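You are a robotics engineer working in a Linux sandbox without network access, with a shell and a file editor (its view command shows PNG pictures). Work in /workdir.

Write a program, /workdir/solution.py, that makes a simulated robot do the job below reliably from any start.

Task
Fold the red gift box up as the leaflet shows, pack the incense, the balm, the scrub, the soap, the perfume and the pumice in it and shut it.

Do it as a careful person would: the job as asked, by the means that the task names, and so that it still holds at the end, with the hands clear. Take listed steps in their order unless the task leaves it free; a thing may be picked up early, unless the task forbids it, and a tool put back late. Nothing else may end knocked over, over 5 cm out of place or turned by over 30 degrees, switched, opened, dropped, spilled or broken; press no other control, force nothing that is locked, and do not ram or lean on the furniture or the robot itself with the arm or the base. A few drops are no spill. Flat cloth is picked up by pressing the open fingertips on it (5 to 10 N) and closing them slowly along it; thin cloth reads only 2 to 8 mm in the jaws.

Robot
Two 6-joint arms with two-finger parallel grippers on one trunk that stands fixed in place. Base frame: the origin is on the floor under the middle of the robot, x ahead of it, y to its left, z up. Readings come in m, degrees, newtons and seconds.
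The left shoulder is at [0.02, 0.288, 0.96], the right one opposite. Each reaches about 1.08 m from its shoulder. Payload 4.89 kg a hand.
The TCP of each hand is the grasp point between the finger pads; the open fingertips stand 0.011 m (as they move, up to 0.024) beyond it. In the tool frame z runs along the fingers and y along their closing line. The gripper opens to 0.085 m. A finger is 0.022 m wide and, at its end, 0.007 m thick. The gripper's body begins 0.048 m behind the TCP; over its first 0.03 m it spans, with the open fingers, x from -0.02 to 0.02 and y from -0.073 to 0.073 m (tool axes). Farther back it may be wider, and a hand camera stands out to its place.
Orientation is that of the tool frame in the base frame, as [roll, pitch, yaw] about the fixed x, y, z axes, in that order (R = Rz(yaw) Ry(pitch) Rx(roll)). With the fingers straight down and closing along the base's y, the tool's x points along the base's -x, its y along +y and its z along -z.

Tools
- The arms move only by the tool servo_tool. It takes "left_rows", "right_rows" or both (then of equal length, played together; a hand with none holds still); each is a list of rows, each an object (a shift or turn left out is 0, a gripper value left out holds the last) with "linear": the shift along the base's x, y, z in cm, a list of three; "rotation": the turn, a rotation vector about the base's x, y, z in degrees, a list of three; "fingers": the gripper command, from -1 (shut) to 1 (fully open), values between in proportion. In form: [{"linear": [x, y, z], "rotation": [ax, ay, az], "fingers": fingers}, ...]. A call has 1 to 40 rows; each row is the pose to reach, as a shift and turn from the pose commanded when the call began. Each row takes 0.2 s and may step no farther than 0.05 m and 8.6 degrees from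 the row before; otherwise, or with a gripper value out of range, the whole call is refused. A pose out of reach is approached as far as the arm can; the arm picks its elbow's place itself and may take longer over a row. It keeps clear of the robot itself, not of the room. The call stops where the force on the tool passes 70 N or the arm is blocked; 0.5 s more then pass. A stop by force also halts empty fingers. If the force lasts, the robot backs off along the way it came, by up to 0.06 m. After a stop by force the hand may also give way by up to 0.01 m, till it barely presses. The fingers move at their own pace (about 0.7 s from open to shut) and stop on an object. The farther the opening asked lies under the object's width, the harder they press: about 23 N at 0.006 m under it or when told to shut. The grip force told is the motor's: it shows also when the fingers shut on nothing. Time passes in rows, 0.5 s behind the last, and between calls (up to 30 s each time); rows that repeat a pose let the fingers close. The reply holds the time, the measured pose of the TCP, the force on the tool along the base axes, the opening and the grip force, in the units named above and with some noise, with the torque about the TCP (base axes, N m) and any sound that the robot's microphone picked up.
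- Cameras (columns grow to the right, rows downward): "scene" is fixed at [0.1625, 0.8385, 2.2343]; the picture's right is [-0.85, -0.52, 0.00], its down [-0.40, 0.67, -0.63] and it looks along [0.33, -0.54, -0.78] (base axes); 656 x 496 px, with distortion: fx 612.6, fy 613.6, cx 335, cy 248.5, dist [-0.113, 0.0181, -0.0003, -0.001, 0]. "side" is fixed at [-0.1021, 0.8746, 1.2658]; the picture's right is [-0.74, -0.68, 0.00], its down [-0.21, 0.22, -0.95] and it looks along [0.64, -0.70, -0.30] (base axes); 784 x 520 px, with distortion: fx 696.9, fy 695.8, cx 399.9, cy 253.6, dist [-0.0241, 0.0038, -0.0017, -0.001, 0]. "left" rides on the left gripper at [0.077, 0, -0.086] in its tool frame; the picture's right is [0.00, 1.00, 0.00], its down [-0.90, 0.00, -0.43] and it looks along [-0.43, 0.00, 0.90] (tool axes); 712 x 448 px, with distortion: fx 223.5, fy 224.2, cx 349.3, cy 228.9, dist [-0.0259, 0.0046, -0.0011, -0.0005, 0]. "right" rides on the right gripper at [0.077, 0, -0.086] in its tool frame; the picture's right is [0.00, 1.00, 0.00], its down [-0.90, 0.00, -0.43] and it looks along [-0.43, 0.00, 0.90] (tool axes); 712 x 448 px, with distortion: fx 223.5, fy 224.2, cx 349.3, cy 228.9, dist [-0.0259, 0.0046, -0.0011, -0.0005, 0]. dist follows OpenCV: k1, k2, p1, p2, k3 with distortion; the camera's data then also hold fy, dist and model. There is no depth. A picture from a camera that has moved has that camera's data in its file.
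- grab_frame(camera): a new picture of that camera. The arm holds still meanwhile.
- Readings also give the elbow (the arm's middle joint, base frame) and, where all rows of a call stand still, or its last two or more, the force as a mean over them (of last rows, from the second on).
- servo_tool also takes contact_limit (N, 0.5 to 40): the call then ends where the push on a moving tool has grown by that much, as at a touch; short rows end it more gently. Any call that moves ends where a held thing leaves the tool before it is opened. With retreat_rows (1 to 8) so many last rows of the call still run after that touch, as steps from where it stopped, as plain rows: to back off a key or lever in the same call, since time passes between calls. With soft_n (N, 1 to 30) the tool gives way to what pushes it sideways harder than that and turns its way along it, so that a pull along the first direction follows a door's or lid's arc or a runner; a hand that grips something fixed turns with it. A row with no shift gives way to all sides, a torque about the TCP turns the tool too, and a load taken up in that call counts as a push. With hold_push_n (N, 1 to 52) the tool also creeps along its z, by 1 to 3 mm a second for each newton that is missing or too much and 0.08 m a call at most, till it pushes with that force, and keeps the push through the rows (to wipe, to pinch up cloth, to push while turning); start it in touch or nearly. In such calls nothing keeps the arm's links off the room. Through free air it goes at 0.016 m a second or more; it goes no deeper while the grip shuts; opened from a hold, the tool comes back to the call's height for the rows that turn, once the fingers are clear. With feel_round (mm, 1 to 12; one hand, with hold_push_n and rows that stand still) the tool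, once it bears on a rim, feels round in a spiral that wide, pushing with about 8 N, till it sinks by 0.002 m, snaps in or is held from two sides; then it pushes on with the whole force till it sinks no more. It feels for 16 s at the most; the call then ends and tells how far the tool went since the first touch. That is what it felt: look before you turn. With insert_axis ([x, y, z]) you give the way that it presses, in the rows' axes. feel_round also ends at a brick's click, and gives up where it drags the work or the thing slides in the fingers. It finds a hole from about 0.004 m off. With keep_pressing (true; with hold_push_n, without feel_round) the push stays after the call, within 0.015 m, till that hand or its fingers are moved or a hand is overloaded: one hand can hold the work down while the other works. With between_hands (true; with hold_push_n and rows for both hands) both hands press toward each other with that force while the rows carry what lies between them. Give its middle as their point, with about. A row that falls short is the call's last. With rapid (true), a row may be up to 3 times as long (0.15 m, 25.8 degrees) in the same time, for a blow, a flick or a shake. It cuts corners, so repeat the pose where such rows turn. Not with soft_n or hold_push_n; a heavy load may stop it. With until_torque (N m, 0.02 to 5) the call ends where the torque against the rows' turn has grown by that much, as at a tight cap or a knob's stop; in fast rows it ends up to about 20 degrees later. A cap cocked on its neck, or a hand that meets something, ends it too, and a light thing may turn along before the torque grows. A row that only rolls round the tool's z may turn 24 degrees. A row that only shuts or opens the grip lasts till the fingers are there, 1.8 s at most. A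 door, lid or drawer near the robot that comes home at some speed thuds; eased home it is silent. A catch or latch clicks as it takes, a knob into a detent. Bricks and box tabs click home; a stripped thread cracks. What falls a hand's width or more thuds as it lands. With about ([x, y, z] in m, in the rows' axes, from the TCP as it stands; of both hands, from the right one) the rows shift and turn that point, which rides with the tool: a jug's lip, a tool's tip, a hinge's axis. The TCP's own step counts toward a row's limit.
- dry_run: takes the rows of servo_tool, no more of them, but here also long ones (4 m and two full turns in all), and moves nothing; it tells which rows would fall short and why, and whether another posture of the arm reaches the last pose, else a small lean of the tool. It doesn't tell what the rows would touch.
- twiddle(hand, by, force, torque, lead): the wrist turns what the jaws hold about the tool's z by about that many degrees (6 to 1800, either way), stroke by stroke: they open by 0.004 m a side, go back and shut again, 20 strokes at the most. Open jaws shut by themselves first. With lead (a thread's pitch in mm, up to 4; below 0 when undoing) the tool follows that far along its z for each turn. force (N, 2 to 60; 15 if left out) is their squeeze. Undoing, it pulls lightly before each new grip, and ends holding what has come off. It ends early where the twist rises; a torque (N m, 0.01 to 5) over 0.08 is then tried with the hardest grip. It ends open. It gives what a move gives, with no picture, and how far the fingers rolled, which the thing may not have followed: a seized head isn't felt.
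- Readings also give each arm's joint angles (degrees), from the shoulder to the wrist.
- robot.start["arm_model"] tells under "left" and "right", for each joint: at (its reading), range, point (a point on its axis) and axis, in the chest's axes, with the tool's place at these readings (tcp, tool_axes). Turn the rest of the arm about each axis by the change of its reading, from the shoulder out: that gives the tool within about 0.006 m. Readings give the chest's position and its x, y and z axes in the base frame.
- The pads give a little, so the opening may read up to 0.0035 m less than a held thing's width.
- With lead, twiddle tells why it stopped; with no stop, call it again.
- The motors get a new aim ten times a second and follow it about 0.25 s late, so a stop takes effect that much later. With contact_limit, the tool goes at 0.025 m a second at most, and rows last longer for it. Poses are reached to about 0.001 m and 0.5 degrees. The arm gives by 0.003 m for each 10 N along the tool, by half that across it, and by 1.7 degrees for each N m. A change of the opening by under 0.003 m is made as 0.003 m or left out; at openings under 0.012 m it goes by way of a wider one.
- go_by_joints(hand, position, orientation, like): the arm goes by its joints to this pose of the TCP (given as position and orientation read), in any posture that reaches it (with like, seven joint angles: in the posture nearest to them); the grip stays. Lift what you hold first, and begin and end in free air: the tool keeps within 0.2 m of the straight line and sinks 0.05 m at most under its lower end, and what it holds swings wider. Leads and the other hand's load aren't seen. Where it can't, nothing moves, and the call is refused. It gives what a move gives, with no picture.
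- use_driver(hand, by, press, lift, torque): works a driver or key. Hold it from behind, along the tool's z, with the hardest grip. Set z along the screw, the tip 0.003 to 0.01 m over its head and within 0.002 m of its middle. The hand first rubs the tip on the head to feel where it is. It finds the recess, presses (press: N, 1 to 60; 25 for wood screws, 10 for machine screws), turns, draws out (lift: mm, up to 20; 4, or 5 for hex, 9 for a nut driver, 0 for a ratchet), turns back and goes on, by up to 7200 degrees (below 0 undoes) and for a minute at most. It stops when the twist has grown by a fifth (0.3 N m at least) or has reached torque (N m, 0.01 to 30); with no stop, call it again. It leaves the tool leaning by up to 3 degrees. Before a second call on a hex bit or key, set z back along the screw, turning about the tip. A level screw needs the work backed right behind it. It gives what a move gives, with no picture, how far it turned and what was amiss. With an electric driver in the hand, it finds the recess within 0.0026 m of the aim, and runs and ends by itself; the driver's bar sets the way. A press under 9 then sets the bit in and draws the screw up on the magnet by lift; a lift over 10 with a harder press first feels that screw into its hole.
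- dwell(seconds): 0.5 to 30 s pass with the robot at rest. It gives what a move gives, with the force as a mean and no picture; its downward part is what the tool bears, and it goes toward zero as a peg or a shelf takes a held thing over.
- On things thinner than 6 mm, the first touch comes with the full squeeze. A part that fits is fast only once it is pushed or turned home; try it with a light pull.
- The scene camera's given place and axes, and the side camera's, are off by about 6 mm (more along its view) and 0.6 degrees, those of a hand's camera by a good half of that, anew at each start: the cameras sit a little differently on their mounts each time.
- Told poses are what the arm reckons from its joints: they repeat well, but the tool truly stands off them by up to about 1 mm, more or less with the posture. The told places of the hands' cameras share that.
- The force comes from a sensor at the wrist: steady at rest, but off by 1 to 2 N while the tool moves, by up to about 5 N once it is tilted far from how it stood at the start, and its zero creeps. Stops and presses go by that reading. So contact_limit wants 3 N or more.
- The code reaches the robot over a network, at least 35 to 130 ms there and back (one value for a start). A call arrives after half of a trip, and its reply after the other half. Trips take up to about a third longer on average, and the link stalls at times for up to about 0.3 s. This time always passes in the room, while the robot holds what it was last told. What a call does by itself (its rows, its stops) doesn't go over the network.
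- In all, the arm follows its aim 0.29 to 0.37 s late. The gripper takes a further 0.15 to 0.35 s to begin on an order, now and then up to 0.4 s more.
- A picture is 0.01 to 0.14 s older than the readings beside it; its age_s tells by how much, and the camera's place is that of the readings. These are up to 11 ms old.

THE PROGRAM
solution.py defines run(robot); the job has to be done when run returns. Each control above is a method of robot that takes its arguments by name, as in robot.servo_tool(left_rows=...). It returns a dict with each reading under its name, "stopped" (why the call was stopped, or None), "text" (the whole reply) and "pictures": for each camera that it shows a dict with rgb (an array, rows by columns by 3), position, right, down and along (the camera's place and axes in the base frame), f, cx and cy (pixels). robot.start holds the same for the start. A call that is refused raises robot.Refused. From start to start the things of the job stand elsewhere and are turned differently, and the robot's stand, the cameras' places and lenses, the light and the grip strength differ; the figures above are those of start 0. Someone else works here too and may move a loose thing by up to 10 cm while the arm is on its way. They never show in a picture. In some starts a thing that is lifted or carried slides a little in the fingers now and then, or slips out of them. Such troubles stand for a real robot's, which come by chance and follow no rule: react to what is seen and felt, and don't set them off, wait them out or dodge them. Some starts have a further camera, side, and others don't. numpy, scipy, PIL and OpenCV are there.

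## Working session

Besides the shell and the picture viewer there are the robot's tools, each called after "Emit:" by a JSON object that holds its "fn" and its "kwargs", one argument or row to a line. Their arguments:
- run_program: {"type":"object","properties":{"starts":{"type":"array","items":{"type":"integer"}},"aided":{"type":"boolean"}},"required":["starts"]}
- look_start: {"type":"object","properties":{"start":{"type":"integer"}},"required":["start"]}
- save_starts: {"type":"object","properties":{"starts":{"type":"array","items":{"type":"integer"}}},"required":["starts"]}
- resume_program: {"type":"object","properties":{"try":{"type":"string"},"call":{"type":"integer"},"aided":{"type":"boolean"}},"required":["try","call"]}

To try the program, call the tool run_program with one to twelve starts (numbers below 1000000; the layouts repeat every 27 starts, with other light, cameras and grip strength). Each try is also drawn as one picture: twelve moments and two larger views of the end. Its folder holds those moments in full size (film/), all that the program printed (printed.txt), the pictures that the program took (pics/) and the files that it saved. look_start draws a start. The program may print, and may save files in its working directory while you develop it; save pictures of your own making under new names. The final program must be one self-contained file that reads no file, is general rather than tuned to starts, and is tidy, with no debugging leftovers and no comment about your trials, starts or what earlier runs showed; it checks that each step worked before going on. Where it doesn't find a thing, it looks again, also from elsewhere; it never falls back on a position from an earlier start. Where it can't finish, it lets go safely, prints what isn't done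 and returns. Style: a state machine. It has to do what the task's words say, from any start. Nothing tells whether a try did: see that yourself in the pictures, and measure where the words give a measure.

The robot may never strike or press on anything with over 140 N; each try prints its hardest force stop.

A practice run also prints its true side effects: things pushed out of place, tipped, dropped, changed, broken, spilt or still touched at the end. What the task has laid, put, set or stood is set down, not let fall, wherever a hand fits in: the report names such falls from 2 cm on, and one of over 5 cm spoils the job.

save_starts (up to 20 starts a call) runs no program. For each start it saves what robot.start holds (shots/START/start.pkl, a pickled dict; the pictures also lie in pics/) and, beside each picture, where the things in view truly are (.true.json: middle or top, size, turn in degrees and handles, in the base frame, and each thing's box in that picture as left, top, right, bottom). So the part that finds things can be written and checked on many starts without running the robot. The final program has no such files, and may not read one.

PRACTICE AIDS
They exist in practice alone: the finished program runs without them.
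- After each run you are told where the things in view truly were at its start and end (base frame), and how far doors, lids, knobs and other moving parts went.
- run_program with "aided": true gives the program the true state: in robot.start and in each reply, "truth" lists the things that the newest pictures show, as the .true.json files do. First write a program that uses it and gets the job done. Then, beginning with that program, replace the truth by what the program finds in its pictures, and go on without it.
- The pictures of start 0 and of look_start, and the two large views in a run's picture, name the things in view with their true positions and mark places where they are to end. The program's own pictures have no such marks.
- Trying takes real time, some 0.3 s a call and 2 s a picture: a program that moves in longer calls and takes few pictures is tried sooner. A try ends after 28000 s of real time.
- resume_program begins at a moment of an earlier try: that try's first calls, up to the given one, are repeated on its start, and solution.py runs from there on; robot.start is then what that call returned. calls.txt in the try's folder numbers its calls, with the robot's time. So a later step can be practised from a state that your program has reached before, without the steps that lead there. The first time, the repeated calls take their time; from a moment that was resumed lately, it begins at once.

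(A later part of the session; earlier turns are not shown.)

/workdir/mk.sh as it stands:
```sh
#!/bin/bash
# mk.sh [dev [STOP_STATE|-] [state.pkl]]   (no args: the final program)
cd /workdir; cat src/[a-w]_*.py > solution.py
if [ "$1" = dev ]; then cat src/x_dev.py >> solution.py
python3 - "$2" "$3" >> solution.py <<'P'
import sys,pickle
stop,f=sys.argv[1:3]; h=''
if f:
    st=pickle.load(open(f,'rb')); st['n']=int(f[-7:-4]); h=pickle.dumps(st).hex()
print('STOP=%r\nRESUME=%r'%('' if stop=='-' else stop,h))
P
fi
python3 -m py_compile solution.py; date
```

```bash
cd /workdir && cat src/g_pack.py src/h_job.py
```

```text
Grasp = namedtuple("Grasp", "hand spin lean width")  # spin: from the item's length to the camera's side
SLOTS = {"incense": (-0.055, 0.022), "balm": (0.0, 0.030), "scrub": (0.055, 0.022),
         "soap": (-0.049, -0.034), "perfume": (0.0, -0.031), "pumice": (0.049, -0.034)}
WIDE, NARROW = 0.022, 0.006  # how much wider than an item the fingers open


def grasp_pose(item, grasp, room):
    """The pose that holds an item, with the fingers open by `room`. They lean only about their closing line."""
    side, (c, s) = np.r_[cs(item.yaw + grasp.spin), 0], cs(grasp.lean)
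    R = tool_axes(-UP * c + side * s, side)
    tips = item.p + 0.014 * UP + R[:, 2] * (0.009 - HALF_FINGER * abs(s)) / c
    return tips_at(tips, R, grasp.width)._replace(w=grasp.width + room)


def clearance(pose, points):
    """How far points stay from the hand's fingers, body and camera."""
    x, y, z = ((points - tips_of(pose)) @ pose.R).T
    y, back = np.abs(y), -z
    outer = pose.w / 2 + np.interp(back, [0.015, 0.051, 0.09], [PAD, 0.031, 0.055])
    fingers = [np.abs(x) - np.interp(back, [0.03, 0.06, 0.1], [HALF_FINGER, 0.02, 0.04]), y - outer, z]
    camera = [np.abs(x - 0.06) - 0.04, y - 0.03, 0.075 - back]
    return min(np.max(part, axis=0).min() for part in (fingers, camera))


class Packer:
    """Picks items up and sets them down."""

    def __init__(self, arms, scene):
        self.arms, self.scene = arms, scene
        self.taken_from = None

    def reaches(self, hand, pose):
        ends = np.add(self.scene.table.ends, (0.035, -0.02))
        return all(self.arms.reaches(hand, shifted(pose, by), ends) for by in (0, 0.04 * UP, -0.09 * pose.R[:, 2]))

    def grasp_for(self, item, upright=False):
        """The best way to take an item, and how wide to open. An upright grasp is one that fits into the box."""
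        kind, points, options = KINDS[item.name], self.scene.obstacles(item.name), []
        points = points[np.linalg.norm(points[:, :2] - item.p[:2], axis=1) < 0.2]
        points = np.vstack([points, item.p + UP])
        for spin, lean, room in itertools.product(range(0, 360, 15 if is_tin(item.name) else 90), (0, 10, -10, 20, 30, 40), (WIDE, WIDE / 2)):
            width = kind.length if spin % 180 else kind.width
            awkward = lean > 20 or width > kind.width
            if not (upright and awkward):
                grasp = Grasp(None, spin, lean, width)
                gap = clearance(grasp_pose(item, grasp, room), points)
                cost = abs(lean) / 10 + 4 * awkward + 2 * (room < WIDE) + 1000 * max(0.005 - gap, 0) + 0.5 * cs(item.yaw + spin)[0]
                options += [(cost + 6 * ((hand == "left") != (item.p[1] > 0)), grasp._replace(hand=hand), room) for hand in HANDS if gap > -0.008]
        for _, grasp, room in sorted(options, key=lambda option: option[0]):
            if self.reaches(grasp.hand, grasp_pose(item, grasp, room)):
                return grasp, room
        return None

    def level_between(self, a, b):
        """How high a hand with an item has to pass between two points."""
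        edges = self.scene.box.edges()
        line = np.linspace(a[:2], b[:2], 12)
        near = np.linalg.norm(edges[:, None, :2] - line, axis=2).min(axis=1) < 0.07
        return max(edges[near, 2].max(initial=0), self.scene.table.z + 0.022) + 0.04

    def hover(self, name):
        """Bring a hand over an item, until its camera finds the item where the hand expects it."""
        arms, scene = self.arms, self.scene
        for _ in range(4):
            item = scene.items[name]
            plan = self.grasp_for(item)
            if not plan:
                raise Trouble("the %s can't be reached" % name)
            grasp, room = plan
            pose = grasp_pose(item, grasp, room)
            pose = shifted(pose, -0.09 * pose.R[:, 2])
            arms.arrive(grasp.hand, *arms.way_over(grasp.hand, pose, self.level_between(arms.aim[grasp.hand].p, pose.p) + 0.03))
            found = scene.sight(grasp.hand, name)
            if not found:
                raise Trouble("the %s is not where it was" % name)
            twist = (found.yaw - item.yaw + 90) % 180 - 90
            scene.items[name] = found._replace(yaw=item.yaw + twist)
            if np.linalg.norm(found.p - item.p) < 0.008 and abs(twist) < 8:
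                return grasp, room
        raise Trouble("the %s doesn't stay in one place" % name)

    def take(self, name, grasp, room):
        arms, hand = self.arms, grasp.hand
        pose = grasp_pose(self.scene.items[name], grasp, room)
        arms.arrive(hand, shifted(pose, -0.09 * pose.R[:, 2]), shifted(pose, -0.06 * pose.R[:, 2]))
        if arms.touch(hand, pose.p - arms.aim[hand].p, limit=6, step=0.005):
            raise Trouble("a finger came down on something at the %s" % name)
        arms.grip(hand, 0.0)
        arms.move(hand, arms.aim[hand], rest=1)
        if not -0.006 < arms.measured(hand).w - grasp.width < 0.003:
            arms.grip(hand, pose.w)
            raise Trouble("the %s is not between the fingers" % name)
        arms.carrying, self.taken_from = True, (name, grasp)
        arms.move(hand, shifted(arms.aim[hand], 0.03 * UP), step=0.015)

    def set_down(self, item, grasp):
        """Carry what the hand holds to where `item` is to lie, feel it onto the ground and let go."""
        arms, hand = self.arms, grasp.hand
        pose = grasp_pose(item, grasp, NARROW)
        above = shifted(pose, UP * (self.level_between(pose.p, pose.p) - pose.p[2]))._replace(w=0.0)
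        arms.arrive(hand, *arms.way_over(hand, above, self.level_between(arms.aim[hand].p, pose.p)))
        if arms.measured(hand).w < grasp.width - 0.008:
            raise Trouble("the %s has slipped from the fingers" % item.name)
        early = arms.touch(hand, pose.p + 0.006 * UP - arms.aim[hand].p, limit=6, step=0.005)
        if not early and not arms.touch(hand, -0.012 * UP, limit=4, step=0.002):
            raise Trouble("the %s met no ground" % item.name)
        if arms.aim[hand].p[2] > pose.p[2] + 0.012:
            raise Trouble("the %s came down on something" % item.name)
        arms.grip(hand, pose.w)
        arms.carrying, self.taken_from = False, None
        self.scene.items[item.name] = item
        arms.arrive(hand, shifted(arms.aim[hand], -0.03 * pose.R[:, 2]), shifted(arms.aim[hand], -0.09 * pose.R[:, 2]), step=0.015)

    def spot_for(self, name, grasp, in_the_way):
        """The nearest free place on the table from where the item can be taken upright."""
        item, table, points = self.scene.items[name], self.scene.table, self.scene.obstacles(name)
        spots = Grid((table.edge + 0.06, table.ends[0] + 0.07), (table.edge + 0.4, table.ends[1] - 0.07), 0.015).xy.reshape(-1, 2)
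        gaps = cKDTree(points[:, :2]).query(spots)[0]
        order = np.argsort(np.linalg.norm(spots - item.p[:2], axis=1) + 3 * np.maximum(0.075 - gaps, 0))
        for spot in spots[order][gaps[order] > 0.045]:
            moved = item._replace(p=np.append(spot, table.z))
            if not in_the_way(moved, 0.02):
                for yaw in item.yaw + np.array([0, 30, -30, 60, -60, 90, -90, 135, -135, 180]):
                    moved = moved._replace(yaw=yaw)
                    pose = grasp_pose(moved, grasp, NARROW)
                    if clearance(pose, points) > 0.01 and self.reaches(grasp.hand, pose) and self.grasp_for(moved, upright=True):
                        return moved
        raise Trouble("there is no free place for the %s" % name)

    def slot_for(self, name, grasp):
        """Where the item goes in the box: its own slot, or the nearest that leaves room for it and the hand. None if none does."""
        box, points = self.scene.box, self.scene.obstacles(name)
        points = points[np.linalg.norm(points[:, :2] - box.origin[:2], axis=1) < 0.25]
        tree, options = cKDTree(points[points[:, 2] < box.origin[2] + 0.03, :2]), []
        for du, dv, quarter in itertools.product(SLOT_SHIFTS, SLOT_SHIFTS, range(4)):
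            item = Item(name, box.at(SLOTS[name][0] + du, SLOTS[name][1] + dv, CARD), box.heading + 90 * quarter - grasp.spin, 1.0)
            if is_inside(box, item, 0.0):
                gap = min(clearance(grasp_pose(item, grasp, NARROW), points) + 0.002, tree.query(item_rim(item)[:, :2])[0].min())
                if gap > 0.002 and tree.query(item.p[:2])[0] > KINDS[name].width / 2 + 0.002:
                    options.append((np.hypot(du, dv) + 0.05 * (quarter % 2 != is_tin(name)) + 3 * max(0.005 - gap, 0), item))
        for _, item in sorted(options, key=lambda option: option[0]):
            if self.reaches(grasp.hand, grasp_pose(item, grasp, NARROW)):
                return item
        return None


SLOT_SHIFTS = [0] + [sign * shift for shift in (0.003, 0.007, 0.015, 0.03, 0.055, 0.08, 0.105) for sign in (1, -1)]


def is_inside(box, item, slack):
    """Whether an item lies within the part of the floor panel that the lid's wings and flap leave free."""
    return (np.abs(box.local(item_rim(item))[:, :2]) < np.add((0.087, 0.062), slack)).all()


TABLE_HEIGHT = 0.75  # a usual one, for the first look
TRIES = 4
OVERVIEWS = ((0.72, 0.30, 0.42, 10), (0.80, 0.19, 0.36, 10), (0.84, 0.34, 0.34, 0), (0.74, 0.24, 0.44, 20))  # x, |y|, height, lean
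STATES = {"survey": "finding the box and the six things",
          "clear": "moving things out of the box's way",
          "align": "sliding the box to where it is worked on",
          "calibrate": "measuring the blank",
          "far_side": "folding up the far side",
          "near_side": "folding up the near side",
          "back_ears": "folding in the back ears",
          "front_ears": "folding in the front ears",
          "front_wall": "raising the front wall",
          "lock": "locking the inner wall",
          "far_wing": "creasing the lid's far wing",
          "near_wing": "creasing the lid's near wing",
          "flap": "creasing the lid's flap",
          "back_wall": "raising the back wall",
          "pack": "packing the six things",
          "shut": "shutting the lid"}


class Job:
    """The state machine: each state is a method that checks its own result and returns the next state."""

    def __init__(self, robot):
        self.arms = Arms(robot)
        self.scene = Scene(robot, self.arms)
        self.folder, self.packer = Folder(self.arms, self.scene), Packer(self.arms, self.scene)
        self.troubles = (Trouble, robot.Refused)
        self.failures, self.visits = Counter(), Counter()
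        self.resume, self.packed, self.fresh = "calibrate", [], False

    box = property(lambda self: self.scene.box)

    def run(self, state="survey"):
        while state:
            try:
                self.visits[state] += 1
                state = getattr(self, state)()
            except self.troubles as trouble:
                state = self.after_trouble(state, trouble)

    def after_trouble(self, state, trouble):
        """Let go, and tell the state to go on with: the same again, a new survey, or none."""
        print("Trouble in %s: %s" % (STATES[state], trouble))
        self.failures[state, len(self.packed)] += 1
        try:
            self.withdraw()
        except self.troubles as worse:
            print("Trouble in letting go: %s" % worse)
        if self.failures[state, len(self.packed)] >= TRIES:
            names = list(STATES)
            pending = names[names.index(self.resume if state in names[:3] else state):]
            print("Not done: %s. Packed: %s." % ("; ".join(STATES[name] for name in pending), ", ".join(self.packed) or "nothing"))
            return None
        if isinstance(trouble, Astray) or state == "pack":
            self.resume = state
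            return "survey"
        return "survey" if state == "clear" else state

    def withdraw(self):
        """Put back what is held, open fingers that pinch card, and rise clear of everything."""
        arms = self.arms
        arms.pressing.clear()
        self.fresh = False
        if self.packer.taken_from:
            name, grasp = self.packer.taken_from
            try:
                if arms.measured(grasp.hand).w > grasp.width - 0.008:
                    self.packer.set_down(self.scene.items[name], grasp)
            finally:
                arms.carrying, self.packer.taken_from = False, None
        for hand in HANDS:
            arms.sync(hand)
            if arms.measured(hand).w > arms.aim[hand].w + 0.002:
                arms.grip(hand, arms.measured(hand).w + 0.012)
            if self.scene.box and arms.aim[hand].p[2] < self.folder.safe_level():
                arms.touch(hand, UP * (self.folder.safe_level() - arms.aim[hand].p[2]), limit=30, step=0.01)

    # Looking

    def overview_pose(self, hand, number):
        x, y, height, lean = OVERVIEWS[number % len(OVERVIEWS)]
        z = self.scene.table.z if self.scene.table else TABLE_HEIGHT
        return Pose(np.array([x, y if hand == "left" else -y, z + height]), tool_axes(-UP * cs(lean)[0] + AHEAD * cs(lean)[1], -AHEAD), 0.0)

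    def overview(self, number):
        poses = {hand: self.overview_pose(hand, number) for hand in HANDS}
        self.arms.move_both({hand: self.arms.way_over(hand, pose, pose.p[2] - 0.1) for hand, pose in poses.items()}, rest=3)
        self.fresh = False
        return [self.scene.view(hand) for hand in HANDS]

    def locate(self, doubted=()):
        self.scene.track(self.folder.views_from({hand: self.folder.lookout(hand) for hand in HANDS}), doubted)
        self.fresh = True

    def work_place(self):
        """Along the table's front edge, with the near flaps beyond it; once the lid is up, wholly on the table."""
        table, sign = self.scene.table, -np.sign(self.box.V[1])
        inset = 0.12 if self.box.angles["back wall"] > 5 else 0.055
        return Box([table.edge + inset, 0.04 * sign, table.z], -90 * sign, self.box.angles)

    def is_placed(self, tolerance):
        goal, lid_up = self.work_place(), self.box.angles["back wall"] > 5
        misses = [np.abs(self.box.at(0, v) - goal.at(0, v))[:2] for v in (-FLOOR_V, FLOOR_V if lid_up else FLAP_V)]
        return (np.max(misses, axis=0) < tolerance * np.array([1.5 if lid_up else 1, 2])).all()

    def begin(self, *doubted):
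        """Every step on the box starts from a fresh look, with both hands above it."""
        if not self.fresh:
            self.locate(doubted)
        self.fresh = False
        if not self.is_placed(0.012):
            raise Astray("the box lies away from its place")

    def check(self, **expected):
        """Look whether panels stand as they should: each is given with its likely, least and greatest angle."""
        expected = {name.replace("_", " "): angles for name, angles in expected.items()}
        self.box.angles.update({name: angles[0] for name, angles in expected.items()})
        self.locate(expected)
        for name, (_, least, most) in expected.items():
            if not least <= self.box.angles[name] <= most:
                raise Trouble("the %s stands at %.0f degrees" % (name, self.box.angles[name]))

    def in_the_way(self, item, margin=0.0):
        """Whether an item lies where the box slides along, or where the fingers work round it."""
        box, goal, rim = self.box, self.work_place(), item_rim(item)
        u, v, _ = goal.local(rim).T
        if box.angles["back wall"] < 5 and ((u > -0.195 - margin) & (v > -0.232 - margin) & (v < 0.37 + margin)).any():
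            return True
        gaps = []
        for t in np.linspace(0, 1, 9):
            moved = Box(box.origin + t * (goal.origin - box.origin), box.heading + t * (goal.heading - box.heading), box.angles)
            gaps.append(min(-cv2.pointPolygonTest(cv2.convexHull(np.float32(panel[:, :2])), tuple(item.p[:2]), True) for panel in moved.corners()))
        reach = np.linalg.norm((rim - item.p)[:, :2], axis=1).max() + 0.015 + margin
        return min(gaps) < (reach if margin else min(reach, gaps[0] - 0.002))

    def loose_items(self):
        return [name for name in KINDS if name not in self.packed]

    def blocking_items(self):
        items = [self.scene.items[name] for name in self.loose_items()]
        return [item.name for item in items if not is_inside(self.box, item, 0.02) and self.in_the_way(item)]

    # States

    def survey(self):
        scene, again = self.scene, self.failures["survey", len(self.packed)]
        views = self.overview(2 * again)
        if not scene.table:
            scene.box = find_blank(views, TABLE_HEIGHT)
            self.box.origin[2] = self.folder.feel_table()
        scene.track(views)
        views += self.overview(2 * again + 1)
        if scene.track(views[2:]) > 0.03:
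            raise Trouble("the box has moved")
        scene.table = scene.table or Table(views, self.box)
        scene.find_items(views + [scene.view("scene")], self.loose_items())
        return "clear" if self.blocking_items() else "align"

    def clear(self):
        if self.visits["clear"] > 2 * TRIES:
            raise Trouble("things keep lying in the way")
        for name in self.blocking_items():
            grasp, room = self.packer.hover(name)
            self.shift_item(name, grasp, room)
        return "survey"

    def shift_item(self, name, grasp, room):
        spot = self.packer.spot_for(name, grasp, self.in_the_way)
        self.packer.take(name, grasp, room)
        self.packer.set_down(spot, grasp)

    def align(self):
        for _ in range(6):
            if self.is_placed(0.005):
                return self.resume
            self.folder.drag(self.work_place())
            self.locate()
        raise Trouble("the box doesn't follow the fingers")

    def calibrate(self):
        """Opposed views of the flat blank tell how the hands' cameras sit."""
        scene, views = self.scene, []
        for spin, u, z in ((90, -0.06, 0.12), (180, 0.04, 0.14), (-50, 0.07, 0.20), (0, 0, 0.17)):
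            views += self.folder.views_from({hand: self.folder.lookout(hand, spin, u, z) for hand in HANDS})
        scene.box, agreeing = fit_outline(self.box, views, {"x": 0.01, "y": 0.01, "heading": 2}, HANDS)
        if agreeing < 0.8 * sum(len(view.outline_matches(self.box, 12)[0]) for view in views):
            raise Trouble("the views of the blank don't agree")
        scene.table = Table(self.overview(0), self.box)
        self.resume = "far_side"
        self.locate()
        return "align"

    def far_side(self):
        self.begin("far side")
        folder = self.folder
        folder.hold(folder.back, 0.03, 0.0, toward=35, lean=30)
        box = self.box
        folder.fold_flat(folder.front, Flap(box.at(-FLOOR_U, -0.035, CARD / 2), -box.U, WALL, -box.V, box.U), box.angles["far side"], 150, 0.0025)
        folder.let_go(folder.back)
        self.check(far_side=(76, 62, 95))
        return "near_side"

    def near_side(self):
        self.begin("near side")
        folder = self.folder
        folder.hold(folder.back, -0.02, 0.02)
        box = self.box
        folder.fold_overhang(folder.front, Flap(box.at(FLOOR_U, -0.03, CARD / 2), box.U, WALL, -box.V, box.U, 0.0), 150)
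        folder.let_go(folder.back)
        self.check(near_side=(76, 62, 95))
        return "back_ears"

    def fold_ears(self, end, hand, holder, sv):
        ears = {"far %s ear" % end: -1, "near %s ear" % end: 1}
        self.begin(*ears)
        self.folder.hold(holder, 0.0, -sv * 0.105, force=20)
        for name, su in ears.items():
            if self.box.angles[name] < 70:
                self.folder.fold_ear(hand, su, sv)
        self.folder.let_go(holder)
        self.check(**dict.fromkeys(ears, (88, 70, 110)))

    def back_ears(self):
        self.fold_ears("back", self.folder.back, self.folder.front, 1)
        return "front_ears"

    def front_ears(self):
        self.fold_ears("front", self.folder.front, self.folder.back, -1)
        return "front_wall"

    def front_wall(self):
        self.begin("front wall")
        folder = self.folder
        folder.hold(folder.back, 0.0, 0.03)
        box = self.box
        flap = Flap(box.at(0, -FLOOR_V, CARD / 2), -box.V, WALL + WALL_TOP + INNER_WALL, box.U, -box.V)
        folder.fold_flat(folder.front, flap, box.angles["front wall"], 96, 0.002)
        folder.let_go(folder.back)
        self.check(front_wall=(44, 30, 85))
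        return "lock"

    def lock(self):
        self.begin("front wall", "wall top", "inner wall")
        folder = self.folder
        folder.hold_side(folder.back)
        folder.roll_front(folder.front)
        folder.seat_tabs(folder.back, folder.front)
        self.box.angles.update({"wall top": 90, "inner wall": 90, "far side": 90, "near side": 90})
        self.check(front_wall=(90, 84, 96))
        if not self.arms.clicks:
            raise Trouble("the tabs didn't click home")
        return "far_wing"

    def far_wing(self):
        self.begin("far wing")
        folder = self.folder
        folder.hold(folder.front, 0.02, 0.1865, toward=35, lean=30)
        box = self.box
        folder.fold_flat(folder.back, Flap(box.at(-WING_U, 0.2215, CARD / 2), -box.U, WING, box.V, box.U), box.angles["far wing"], 178, 0.0025)
        folder.let_go(folder.front)
        self.check(far_wing=(92, 85, 110))
        return "near_wing"

    def near_wing(self):
        self.begin("near wing")
        folder = self.folder
        folder.hold(folder.front, -0.02, 0.18)
        box = self.box
        folder.fold_overhang(folder.back, Flap(box.at(WING_U, 0.2215, CARD / 2), box.U, WING, box.V, box.U, 0.0), 178)
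        folder.let_go(folder.front)
        self.check(near_wing=(92, 85, 110))
        return "flap"

    def flap(self):
        self.begin("flap")
        folder = self.folder
        folder.hold(folder.front, -0.02, 0.18)
        box = self.box
        folder.fold_flat(folder.back, Flap(box.at(-0.02, FLAP_V, CARD / 2), box.V, FLAP, box.U, box.V), box.angles["flap"], 100, 0.003)
        folder.let_go(folder.front)
        self.check(flap=(51, 38, 70))
        return "back_wall"

    def back_wall(self):
        self.begin("back wall")
        folder = self.folder
        folder.hold(folder.front, 0.0, 0.03)
        box = self.box
        u = max(0.075, box.at(0, FLAP_V)[0] - self.scene.table.edge + 0.016)
        folder.fold_overhang(folder.back, Flap(box.at(u, FLOOR_V, CARD / 2), box.V, FLAP_V - FLOOR_V, box.U, box.V, 0.0), 93, 20, 0.04)
        folder.let_go(folder.front)
        self.check(back_wall=(36, 24, 70))
        self.resume = "pack"
        return "survey"

    def pack(self):
        """The next item goes into the box; one that lies awkwardly is first set down at a handier place."""
        name, packer, scene = self.loose_items()[0], self.packer, self.scene
        self.begin()
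        self.arms.move_both({hand: self.arms.way_over(hand, self.overview_pose(hand, 0), self.folder.safe_level()) for hand in HANDS})
        for _ in range(TRIES):
            grasp, room = packer.hover(name)
            if is_inside(self.box, scene.items[name], 0.002):
                break
            slot = packer.slot_for(name, grasp) if grasp.lean <= 20 and grasp.width == KINDS[name].width else None
            if not slot:
                self.shift_item(name, grasp, room)
                continue
            packer.take(name, grasp, room)
            packer.set_down(slot, grasp)
            item = scene.sight(grasp.hand, name)
            if item and is_inside(self.box, item, 0.004):
                break
        else:
            raise Trouble("the %s is not in the box" % name)
        self.packed.append(name)
        return "pack" if self.loose_items() else "shut"

    def shut(self):
        self.begin("back wall", "lid")
        folder = self.folder
        folder.hold_rim(folder.front)
        folder.shut_lid(folder.back, folder.front)
        self.box.angles.update({"back wall": 89, "flap": 88})
        self.check(lid=(91, 87, 96))
        self.overview(0)
        print("Done: the box is folded, packed and shut.")
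        return None


def run(robot):
    Job(robot).run()
```

```bash
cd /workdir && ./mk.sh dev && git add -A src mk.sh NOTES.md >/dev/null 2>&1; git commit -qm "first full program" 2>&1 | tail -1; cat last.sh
```

```text
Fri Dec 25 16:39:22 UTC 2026
bash: line 111: git: command not found
#!/bin/bash
cd /workdir; d=$(ls -d runs/* | tail -1); echo $d; cat $d/printed.txt | cut -c1-${2:-220} | tail -${1:-100}; date
```

Emit:
{"fn": "run_program", "kwargs": {
  "starts": [3],
  "aided": true
}}

```text
start 3: the program ran to its end; ended at 207 s after 119 calls; force stops 0; side effects: gift set on the floor; picture: runs/034_start3/film.png
truly, at the start (base frame, m): red gift box middle [0.755, 0.047, 0.741], turned -175.0 degrees; incense middle [1.02, 0.349, 0.751], turned 4.0 degrees; red gift box inside top [0.755, 0.045, 0.743], turned -175.0 degrees; balm middle [0.828, 0.366, 0.751], turned 72.0 degrees; scrub middle [0.908, 0.261, 0.751], turned 23.0 degrees; soap middle [0.93, -0.348, 0.75], turned -129.0 degrees; perfume middle [0.732, -0.415, 0.751], turned -44.0 degrees; pumice middle [0.83, -0.407, 0.749], turned -4.0 degrees; red gift box right lid wing middle [0.658, -0.173, 0.741], turned to 0.0 degrees (shut 90.0, open 0.0); red gift box lid flap middle [0.782, -0.256, 0.741], turned to 0.0 degrees (shut 90.0, open 0.0); red gift box right back ear middle [0.639, -0.069, 0.741], turned to 0.0 degrees (shut 90.0, open 0.0); red gift box lid middle [0.773, -0.159, 0.741], turned to 0.0 degrees (shut 90.0, open 0.0); red gift box right front ear middle [0.62, 0.143, 0.741], turned to -0.0 degrees (shut 90.0, open 0.0); red gift box inner wall middle [0.741, 0.208, 0.741], turned to -0.0 degrees (shut 90.0, open 0.0); red gift box back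 wall middle [0.764, -0.059, 0.741], turned to -0.0 degrees (shut 90.0, open 0.0); red gift box wall top middle [0.743, 0.181, 0.741], turned to -0.0 degrees (shut 90.0, open 0.0)
truly, at the end (base frame, m): red gift box middle [0.409, 0.163, 0.002], turned -7.0 degrees; incense middle [1.02, 0.349, 0.751], turned 4.0 degrees; red gift box inside top [0.409, 0.161, 0.0], turned -7.0 degrees; balm middle [0.828, 0.366, 0.751], turned 72.0 degrees; scrub middle [0.908, 0.261, 0.751], turned 23.0 degrees; soap middle [0.93, -0.348, 0.75], turned -129.0 degrees; perfume middle [0.732, -0.415, 0.751], turned -44.0 degrees; pumice middle [0.83, -0.407, 0.749], turned -4.0 degrees
truly, parts that move: red gift box right lid wing turns from 90 (shut) to 0 (open) degrees: 0 at the start, 0 to 0.1 on the way, 0.1 at the end; red gift box lid flap turns from 90 (shut) to 0 (open) degrees: 0 at the start, 0 to 0.1 on the way, 0.1 at the end; red gift box right back ear turns from 90 (shut) to 0 (open) degrees: 0 at the start, 0 to 0 on the way, 0 at the end; red gift box lid turns from 90 (shut) to 0 (open) degrees: 0 at the start, 0 to 0.1 on the way, -0 at the end; red gift box right front ear turns from 90 (shut) to 0 (open) degrees: -0 at the start, -0 to -0 on the way, 0 at the end; red gift box inner wall turns from 90 (shut) to 0 (open) degrees: -0 at the start, -0 to -0 on the way, 0 at the end; red gift box back wall turns from 90 (shut) to 0 (open) degrees: -0 at the start, -0.1 to -0 on the way, -0.1 at the end; red gift box wall top turns from 90 (shut) to 0 (open) degrees: -0 at the start, -0 to 0.3 on the way, 0.3 at the end
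Trouble in sliding the box to where it is worked on: the box's outline is not where the red is
Trouble in folding up the far side: the box's outline is not where the red is
Trouble in folding up the far side: the box's outline is not where the red is
Trouble in folding up the far side: the box's outline is not where the red is
Trouble in folding up the far side: the box's outline is not where the red is
Not done: folding up the far side; folding up the near side; folding in the back ears; folding in the front ears; raising the front wall; locking the inner wall; creasing the lid's far wing; creasing the lid's near wing; creasing the lid's flap; raising the back wall; packing the six things; shutting the lid. Packed: nothing.
```

```bash
cd /workdir && cut -c1-230 runs/034_start3/log.txt; mkdir -p bak; cp -r src bak/src1
```

```text
   1     3   . overview<survey l F[-0.  0. -0.] w0.0 r F[ 0.  0. -0.] w0.0 [0.755, 0.047, 0.741] -175.0  
   4     8   . over<feel_table r F[ 0. -0.  0.] w0.0 [0.755, 0.047, 0.741] -175.0  
   5    10   . touch<feel_table r F[-0. -0.  0.] w0.0 [0.755, 0.047, 0.741] -175.0  stopped in row 10 (right hand): the force on the tool changed by as much as was asked; the commanded pose now lies on the row's line, as far along
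   6    12   . feel_table<survey r F[ 0. -0. -0.] w0.0 [0.755, 0.047, 0.741] -175.0  
   7    14   . lean_on<feel_table r F[ 0. -0.  0.] w0.0 [0.755, 0.047, 0.741] -175.0  
   8    15   . lean_on<feel_table r F[1. 0. 4.] w0.0 [0.755, 0.047, 0.741] -175.0  
   9    16   . lean_on<feel_table r F[1. 0. 4.] w0.0 [0.755, 0.047, 0.741] -175.0  
  10    18   . lean_on<feel_table r F[1. 1. 6.] w0.0 [0.755, 0.047, 0.741] -175.0  
  11    20   . let_go<feel_table r F[ 0. -0. -0.] w0.0 [0.755, 0.047, 0.741] -175.0  
  11    20 track 2 [0.7535 0.0458 0.7385] -85.0 err [-1.6 -1.1 -1.5] 0.06 moved 0.3 {} |  0.1s
  12    24   . overview<survey l F[ 0. -0. -1.] w0.0 r F[-0. -0. -0.] w0.0 [0.755, 0.047, 0.741] -175.0  
  14    24 track 2 [0.7529 0.0473 0.7385] -84.7 err [-2.3  0.2 -1.5] 0.27 moved 1.7 {} |  0.1s
  15    24 items 9.9s table 0.7385 0.629 [-0.561  0.655] 
           balm [0.828 0.367 0.738] 0 s0.88 err [0. 1.] 0 
           scrub [0.909 0.262 0.738] 0 s0.73 err [1. 1.] 0 
           soap [ 0.926 -0.346  0.738] 52 s0.61 err [-4.  2.] 2 
           perfume [ 0.729 -0.415  0.738] 136 s0.67 err [-3. -0.] 0 
           incense [1.02  0.351 0.738] 0 s0.85 err [0. 2.] 0 
           pumice [ 0.826 -0.407  0.738] -4 s0.87 err [-4. -0.] -0
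  15    24 STATE -> align {}
  16    38   . over<drag l F[-0. -1. -1.] w0.0 [0.755, 0.047, 0.741] -175.0  
  17    39   . touch<press l F[-0. -1.  0.] w0.0 [0.755, 0.047, 0.741] -175.0  stopped in row 5 (left hand): the force on the tool changed by as much as was asked; the commanded pose now lies on the row's line, as far along as the
  18    41   . lean_on<press l F[ 1. -2.  6.] w0.0 [0.755, 0.047, 0.741] -175.0  
  19    42   . lean_on<press l F[ 2. -2.  8.] w0.0 [0.755, 0.047, 0.741] -175.0  
  20    46   . over<drag r F[-0. -0. -0.] w0.0 [0.755, 0.047, 0.741] -175.0  
  21    47   . touch<press r F[-0. -0.  1.] w0.0 [0.755, 0.047, 0.742] -175.0  stopped in row 5 (right hand): the force on the tool changed by as much as was asked; the commanded pose now lies on the row's line, as far along as th
  22    48   . press_again<touch l F[ 2. -2.  8.] w0.0 [0.755, 0.047, 0.741] -175.0  
  23    50   . lean_on<press r F[ 1. -0.  5.] w0.0 [0.755, 0.047, 0.741] -175.0  
  24    51   . lean_on<press r F[2. 0. 8.] w0.0 [0.755, 0.047, 0.741] -175.0  
  25    52   . lean_on<press r F[2. 0. 8.] w0.0 [0.755, 0.047, 0.741] -175.0  
  26    54   . lean_on<press r F[ 2.  0. 10.] w0.0 [0.755, 0.047, 0.741] -175.0  
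  27    56   . drag<align l F[-3. -0.  7.] w0.0 r F[-4. -1.  8.] w0.0 [0.697, 0.04, 0.742] -178.0  
  28    58   . drag<align l F[-1. -0. -1.] w0.0 r F[-0. -0. -1.] w0.0 [0.697, 0.04, 0.742] -178.0  
  29    62   . views_from<locate l F[ 0. -1. -1.] w0.0 r F[ 0. -1. -0.] w0.0 [0.697, 0.04, 0.742] -178.0  
  31    62 track 2 [0.6999 0.0399 0.7385] -88.0 err [ 3.4  0.3 -1.5] 0.18 moved 25.6 {} |  0.1s
  32    67   . over<drag l F[-0. -0. -1.] w0.0 [0.697, 0.04, 0.742] -178.0  
  33    68   . touch<press l F[-0. -0.  0.] w0.0 [0.697, 0.04, 0.742] -178.0  stopped in row 5 (left hand): the force on the tool changed by as much as was asked; the commanded pose now lies on the row's line, as far along as the 
  34    70   . lean_on<press l F[ 2. -1.  6.] w0.0 [0.697, 0.04, 0.742] -178.0  
  35    71   . lean_on<press l F[ 2. -1.  9.] w0.0 [0.697, 0.04, 0.742] -178.0  
  36    76   . over<drag r F[-0. -1. -0.] w0.0 [0.697, 0.04, 0.742] -178.0  
  37    77   . touch<press r F[-0. -0.  1.] w0.0 [0.697, 0.04, 0.742] -178.0  stopped in row 5 (right hand): the force on the tool changed by as much as was asked; the commanded pose now lies on the row's line, as far along as the
  38    78   . press_again<touch l F[ 2. -1.  9.] w0.0 [0.697, 0.04, 0.742] -178.0  
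  39    79   . lean_on<press r F[ 3. -0.  6.] w0.0 [0.697, 0.04, 0.742] -178.0  
  40    81   . lean_on<press r F[2. 0. 8.] w0.0 [0.697, 0.04, 0.742] -178.0  
  41    82   . drag<align l F[-3. -1.  7.] w0.0 r F[-4.  0.  7.] w0.0 [0.684, 0.04, 0.742] -179.0  
  42    83   . drag<align l F[ 0. -1. -1.] w0.0 r F[-0. -0. -1.] w0.0 [0.683, 0.04, 0.742] -179.0  
  43    88   . views_from<locate l F[-0. -0. -1.] w0.0 r F[-0. -1. -0.] w0.0 [0.683, 0.04, 0.742] -179.0  
  45    88 track 2 [0.6865 0.0401 0.7385] -89.1 err [ 3.3 -0.3 -1.5] 0.30 moved 6.9 {} |  0.1s
  46    92   . over<drag l F[-1. -1. -1.] w0.0 [0.683, 0.04, 0.742] -179.0  
  47    94   . touch<press l F[ 0. -1.  0.] w0.0 [0.683, 0.04, 0.742] -179.0  stopped in row 5 (left hand): the force on the tool changed by as much as was asked; the commanded pose now lies on the row's line, as far along as the 
  48    95   . lean_on<press l F[ 2. -1.  6.] w0.0 [0.683, 0.04, 0.742] -179.0  
  49    97   . lean_on<press l F[ 2. -2.  8.] w0.0 [0.683, 0.04, 0.742] -179.0  
  50   101   . over<drag r F[-0. -0. -0.] w0.0 [0.683, 0.04, 0.742] -179.0  
  51   103   . touch<press r F[-0. -0.  1.] w0.0 [0.683, 0.04, 0.742] -179.0  stopped in row 5 (right hand): the force on the tool changed by as much as was asked; the commanded pose now lies on the row's line, as far along as the
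  52   104   . press_again<touch l F[ 2. -2.  8.] w0.0 [0.683, 0.04, 0.742] -179.0  
  53   105   . lean_on<press r F[ 1. -0.  6.] w0.0 [0.683, 0.04, 0.742] -179.0  
  54   107   . lean_on<press r F[ 2. -0.  9.] w0.0 [0.683, 0.04, 0.742] -179.0  
  55   108   . drag<align l F[-1. -1.  8.] w0.0 r F[-4.  1.  8.] w0.0 [0.682, 0.04, 0.742] -180.0  
  56   109   . drag<align l F[-0. -0. -2.] w0.0 r F[-0. -1. -1.] w0.0 [0.682, 0.04, 0.742] -180.0  
  57   113   . views_from<locate l F[ 0. -0. -1.] w0.0 r F[-0. -0. -1.] w0.0 [0.682, 0.04, 0.742] -180.0  
  59   113 track 2 [0.6849 0.04   0.7385] -89.6 err [ 3.   0.  -1.5] 0.44 moved 3.1 {} |  0.2s
  59   113 STATE -> calibrate 
  60   118   . views_from<calibrate l F[-1. -0. -1.] w0.0 r F[ 0. -0.  0.] w0.0 [0.682, 0.04, 0.742] -180.0  
  63   122   . views_from<calibrate l F[-0. -1. -1.] w0.0 r F[-0. -1. -0.] w0.0 [0.682, 0.04, 0.742] -180.0  
  66   127   . views_from<calibrate l F[ 0.  0. -1.] w0.0 r F[-1. -0. -0.] w0.0 [0.682, 0.04, 0.742] -180.0  
  67   130   . views_from<calibrate l F[-0. -0. -1.] w0.0 r F[-0. -0. -0.] w0.0 [0.682, 0.04, 0.742] -180.0  
  70   134   . views_from<calibrate l F[ 0. -1. -0.] w0.0 r F[ 0. -0.  0.] w0.0 [0.682, 0.04, 0.742] -180.0  
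  73   139   . overview<calibrate l F[-0. -0. -1.] w0.0 r F[-0. -0. -0.] w0.0 [0.682, 0.04, 0.742] -180.0  
  76   143   . views_from<locate l F[-0. -0. -1.] w0.0 r F[-0. -0. -0.] w0.0 [0.682, 0.04, 0.742] -180.0  
  78   143 track 2 [0.6824 0.0402 0.7385] -90.0 err [ 0.4  0.3 -1.5] 0.00 moved 0.4 {} |  0.1s
  78   143 STATE -> align {'left': [0.5, -3.3, -0.2, 0.4, -0.6, 8.3], 'right': [-5.7, -2.4, 8.5, 0.2, 2.0, -2.8]}
  79   148   . over<drag l F[ 0. -0. -1.] w0.0 [0.682, 0.04, 0.742] -180.0  
  80   149   . touch<press l F[ 0. -1.  0.] w0.0 [0.682, 0.04, 0.742] -180.0  stopped in row 4 (left hand): the force on the tool changed by as much as was asked; the commanded pose now lies on the row's line, as far along as the 
  81   151   . lean_on<press l F[ 2. -1.  6.] w0.0 [0.682, 0.04, 0.742] -180.0  
  82   152   . lean_on<press l F[ 3. -2.  8.] w0.0 [0.682, 0.04, 0.742] -180.0  
  83   157   . over<drag r F[-0. -0.  0.] w0.0 [0.682, 0.04, 0.742] -180.0  
  84   158   . touch<press r F[-0. -0.  1.] w0.0 [0.682, 0.04, 0.742] -180.0  stopped in row 5 (right hand): the force on the tool changed by as much as was asked; the commanded pose now lies on the row's line, as far along as the
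  85   159   . press_again<touch l F[ 3. -2.  8.] w0.0 [0.682, 0.04, 0.741] -180.0  
  86   160   . lean_on<press r F[1. 0. 6.] w0.0 [0.682, 0.04, 0.741] -180.0  
  87   162   . lean_on<press r F[2. 0. 9.] w0.0 [0.682, 0.04, 0.741] -180.0  
  88   164   . drag<align l F[-3. -1.  7.] w0.0 r F[-3. -0.  7.] w0.0 [0.633, 0.04, 0.742] -180.0  
  89   165   . drag<align l F[-0. -0. -0.] w0.0 r F[-0. -0. -0.] w0.0 [0.632, 0.04, 0.742] -180.0  
  90   170   . views_from<locate l F[ 0. -1. -1.] w0.0 r F[ 0. -1. -0.] w0.0 [0.632, 0.04, 0.742] -180.0  
  92   170 track 2 [0.6325 0.0399 0.7385] -89.8 err [ 0.8  0.3 -1.5] -0.07 moved 6.4 {} |  0.1s
  93   174   . over<drag l F[-0. -0. -1.] w0.0 [0.632, 0.04, 0.742] -180.0  
  94   176   . touch<press l F[-1. -0. -0.] w0.0 [0.632, 0.04, 0.742] -180.0  stopped in row 5 (left hand): the force on the tool changed by as much as was asked; the commanded pose now lies on the row's line, as far along as the 
  95   177   . lean_on<press l F[ 1. -1.  6.] w0.0 [0.632, 0.04, 0.742] -180.0  
  96   179   . lean_on<press l F[ 2. -1.  8.] w0.0 [0.632, 0.04, 0.742] -180.0  
  97   183   . over<drag r F[-0. -0.  0.] w0.0 [0.632, 0.04, 0.742] -180.0  
  98   185   . touch<press r F[ 0. -0.  1.] w0.0 [0.632, 0.04, 0.742] -180.0  stopped in row 5 (right hand): the force on the tool changed by as much as was asked; the commanded pose now lies on the row's line, as far along as the
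  99   186   . press_again<touch l F[ 2. -1.  8.] w0.0 [0.632, 0.04, 0.742] -180.0  
 100   187   . lean_on<press r F[2. 0. 7.] w0.0 [0.632, 0.04, 0.742] -180.0  
 101   189   . lean_on<press r F[2. 0. 7.] w0.0 [0.632, 0.04, 0.742] -180.0  
 102   190   . lean_on<press r F[ 2.  0. 10.] w0.0 [0.632, 0.04, 0.742] -180.0  
 103   191   . drag<align l F[-3.  0.  8.] w0.0 r F[-4. -1.  8.] w0.0 [0.629, 0.04, 0.741] -180.0  
 104   193   . drag<align l F[-0. -1. -1.] w0.0 r F[ 0. -1. -1.] w0.0 [0.576, 0.04, 0.587] 145.0  
 105   197   . views_from<locate l F[-0. -0. -1.] w0.0 r F[ 0. -1. -1.] w0.0 [0.409, 0.163, 0.002] -7.0   heard: thud, thud, thud
 107   197 TROUBLE align the box's outline is not where the red is -> align
 107   197 STATE -> far_side 
 108   199   . views_from<locate l F[ 0. -1. -1.] w0.0 r F[ 0. -0. -0.] w0.0 [0.409, 0.163, 0.002] -7.0  
 110   199 TROUBLE far_side the box's outline is not where the red is -> far_side
 111   202   . views_from<locate l F[ 0. -0. -1.] w0.0 r F[ 0. -0.  0.] w0.0 [0.409, 0.163, 0.002] -7.0  
 113   202 TROUBLE far_side the box's outline is not where the red is -> far_side
 114   204   . views_from<locate l F[ 0. -0. -0.] w0.0 r F[ 0. -0. -0.] w0.0 [0.409, 0.163, 0.002] -7.0  
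 116   204 TROUBLE far_side the box's outline is not where the red is -> far_side
 117   206   . views_from<locate l F[-0. -1. -1.] w0.0 r F[ 0. -0. -0.] w0.0 [0.409, 0.163, 0.002] -7.0  
 119   206 TROUBLE far_side the box's outline is not where the red is -> None
```

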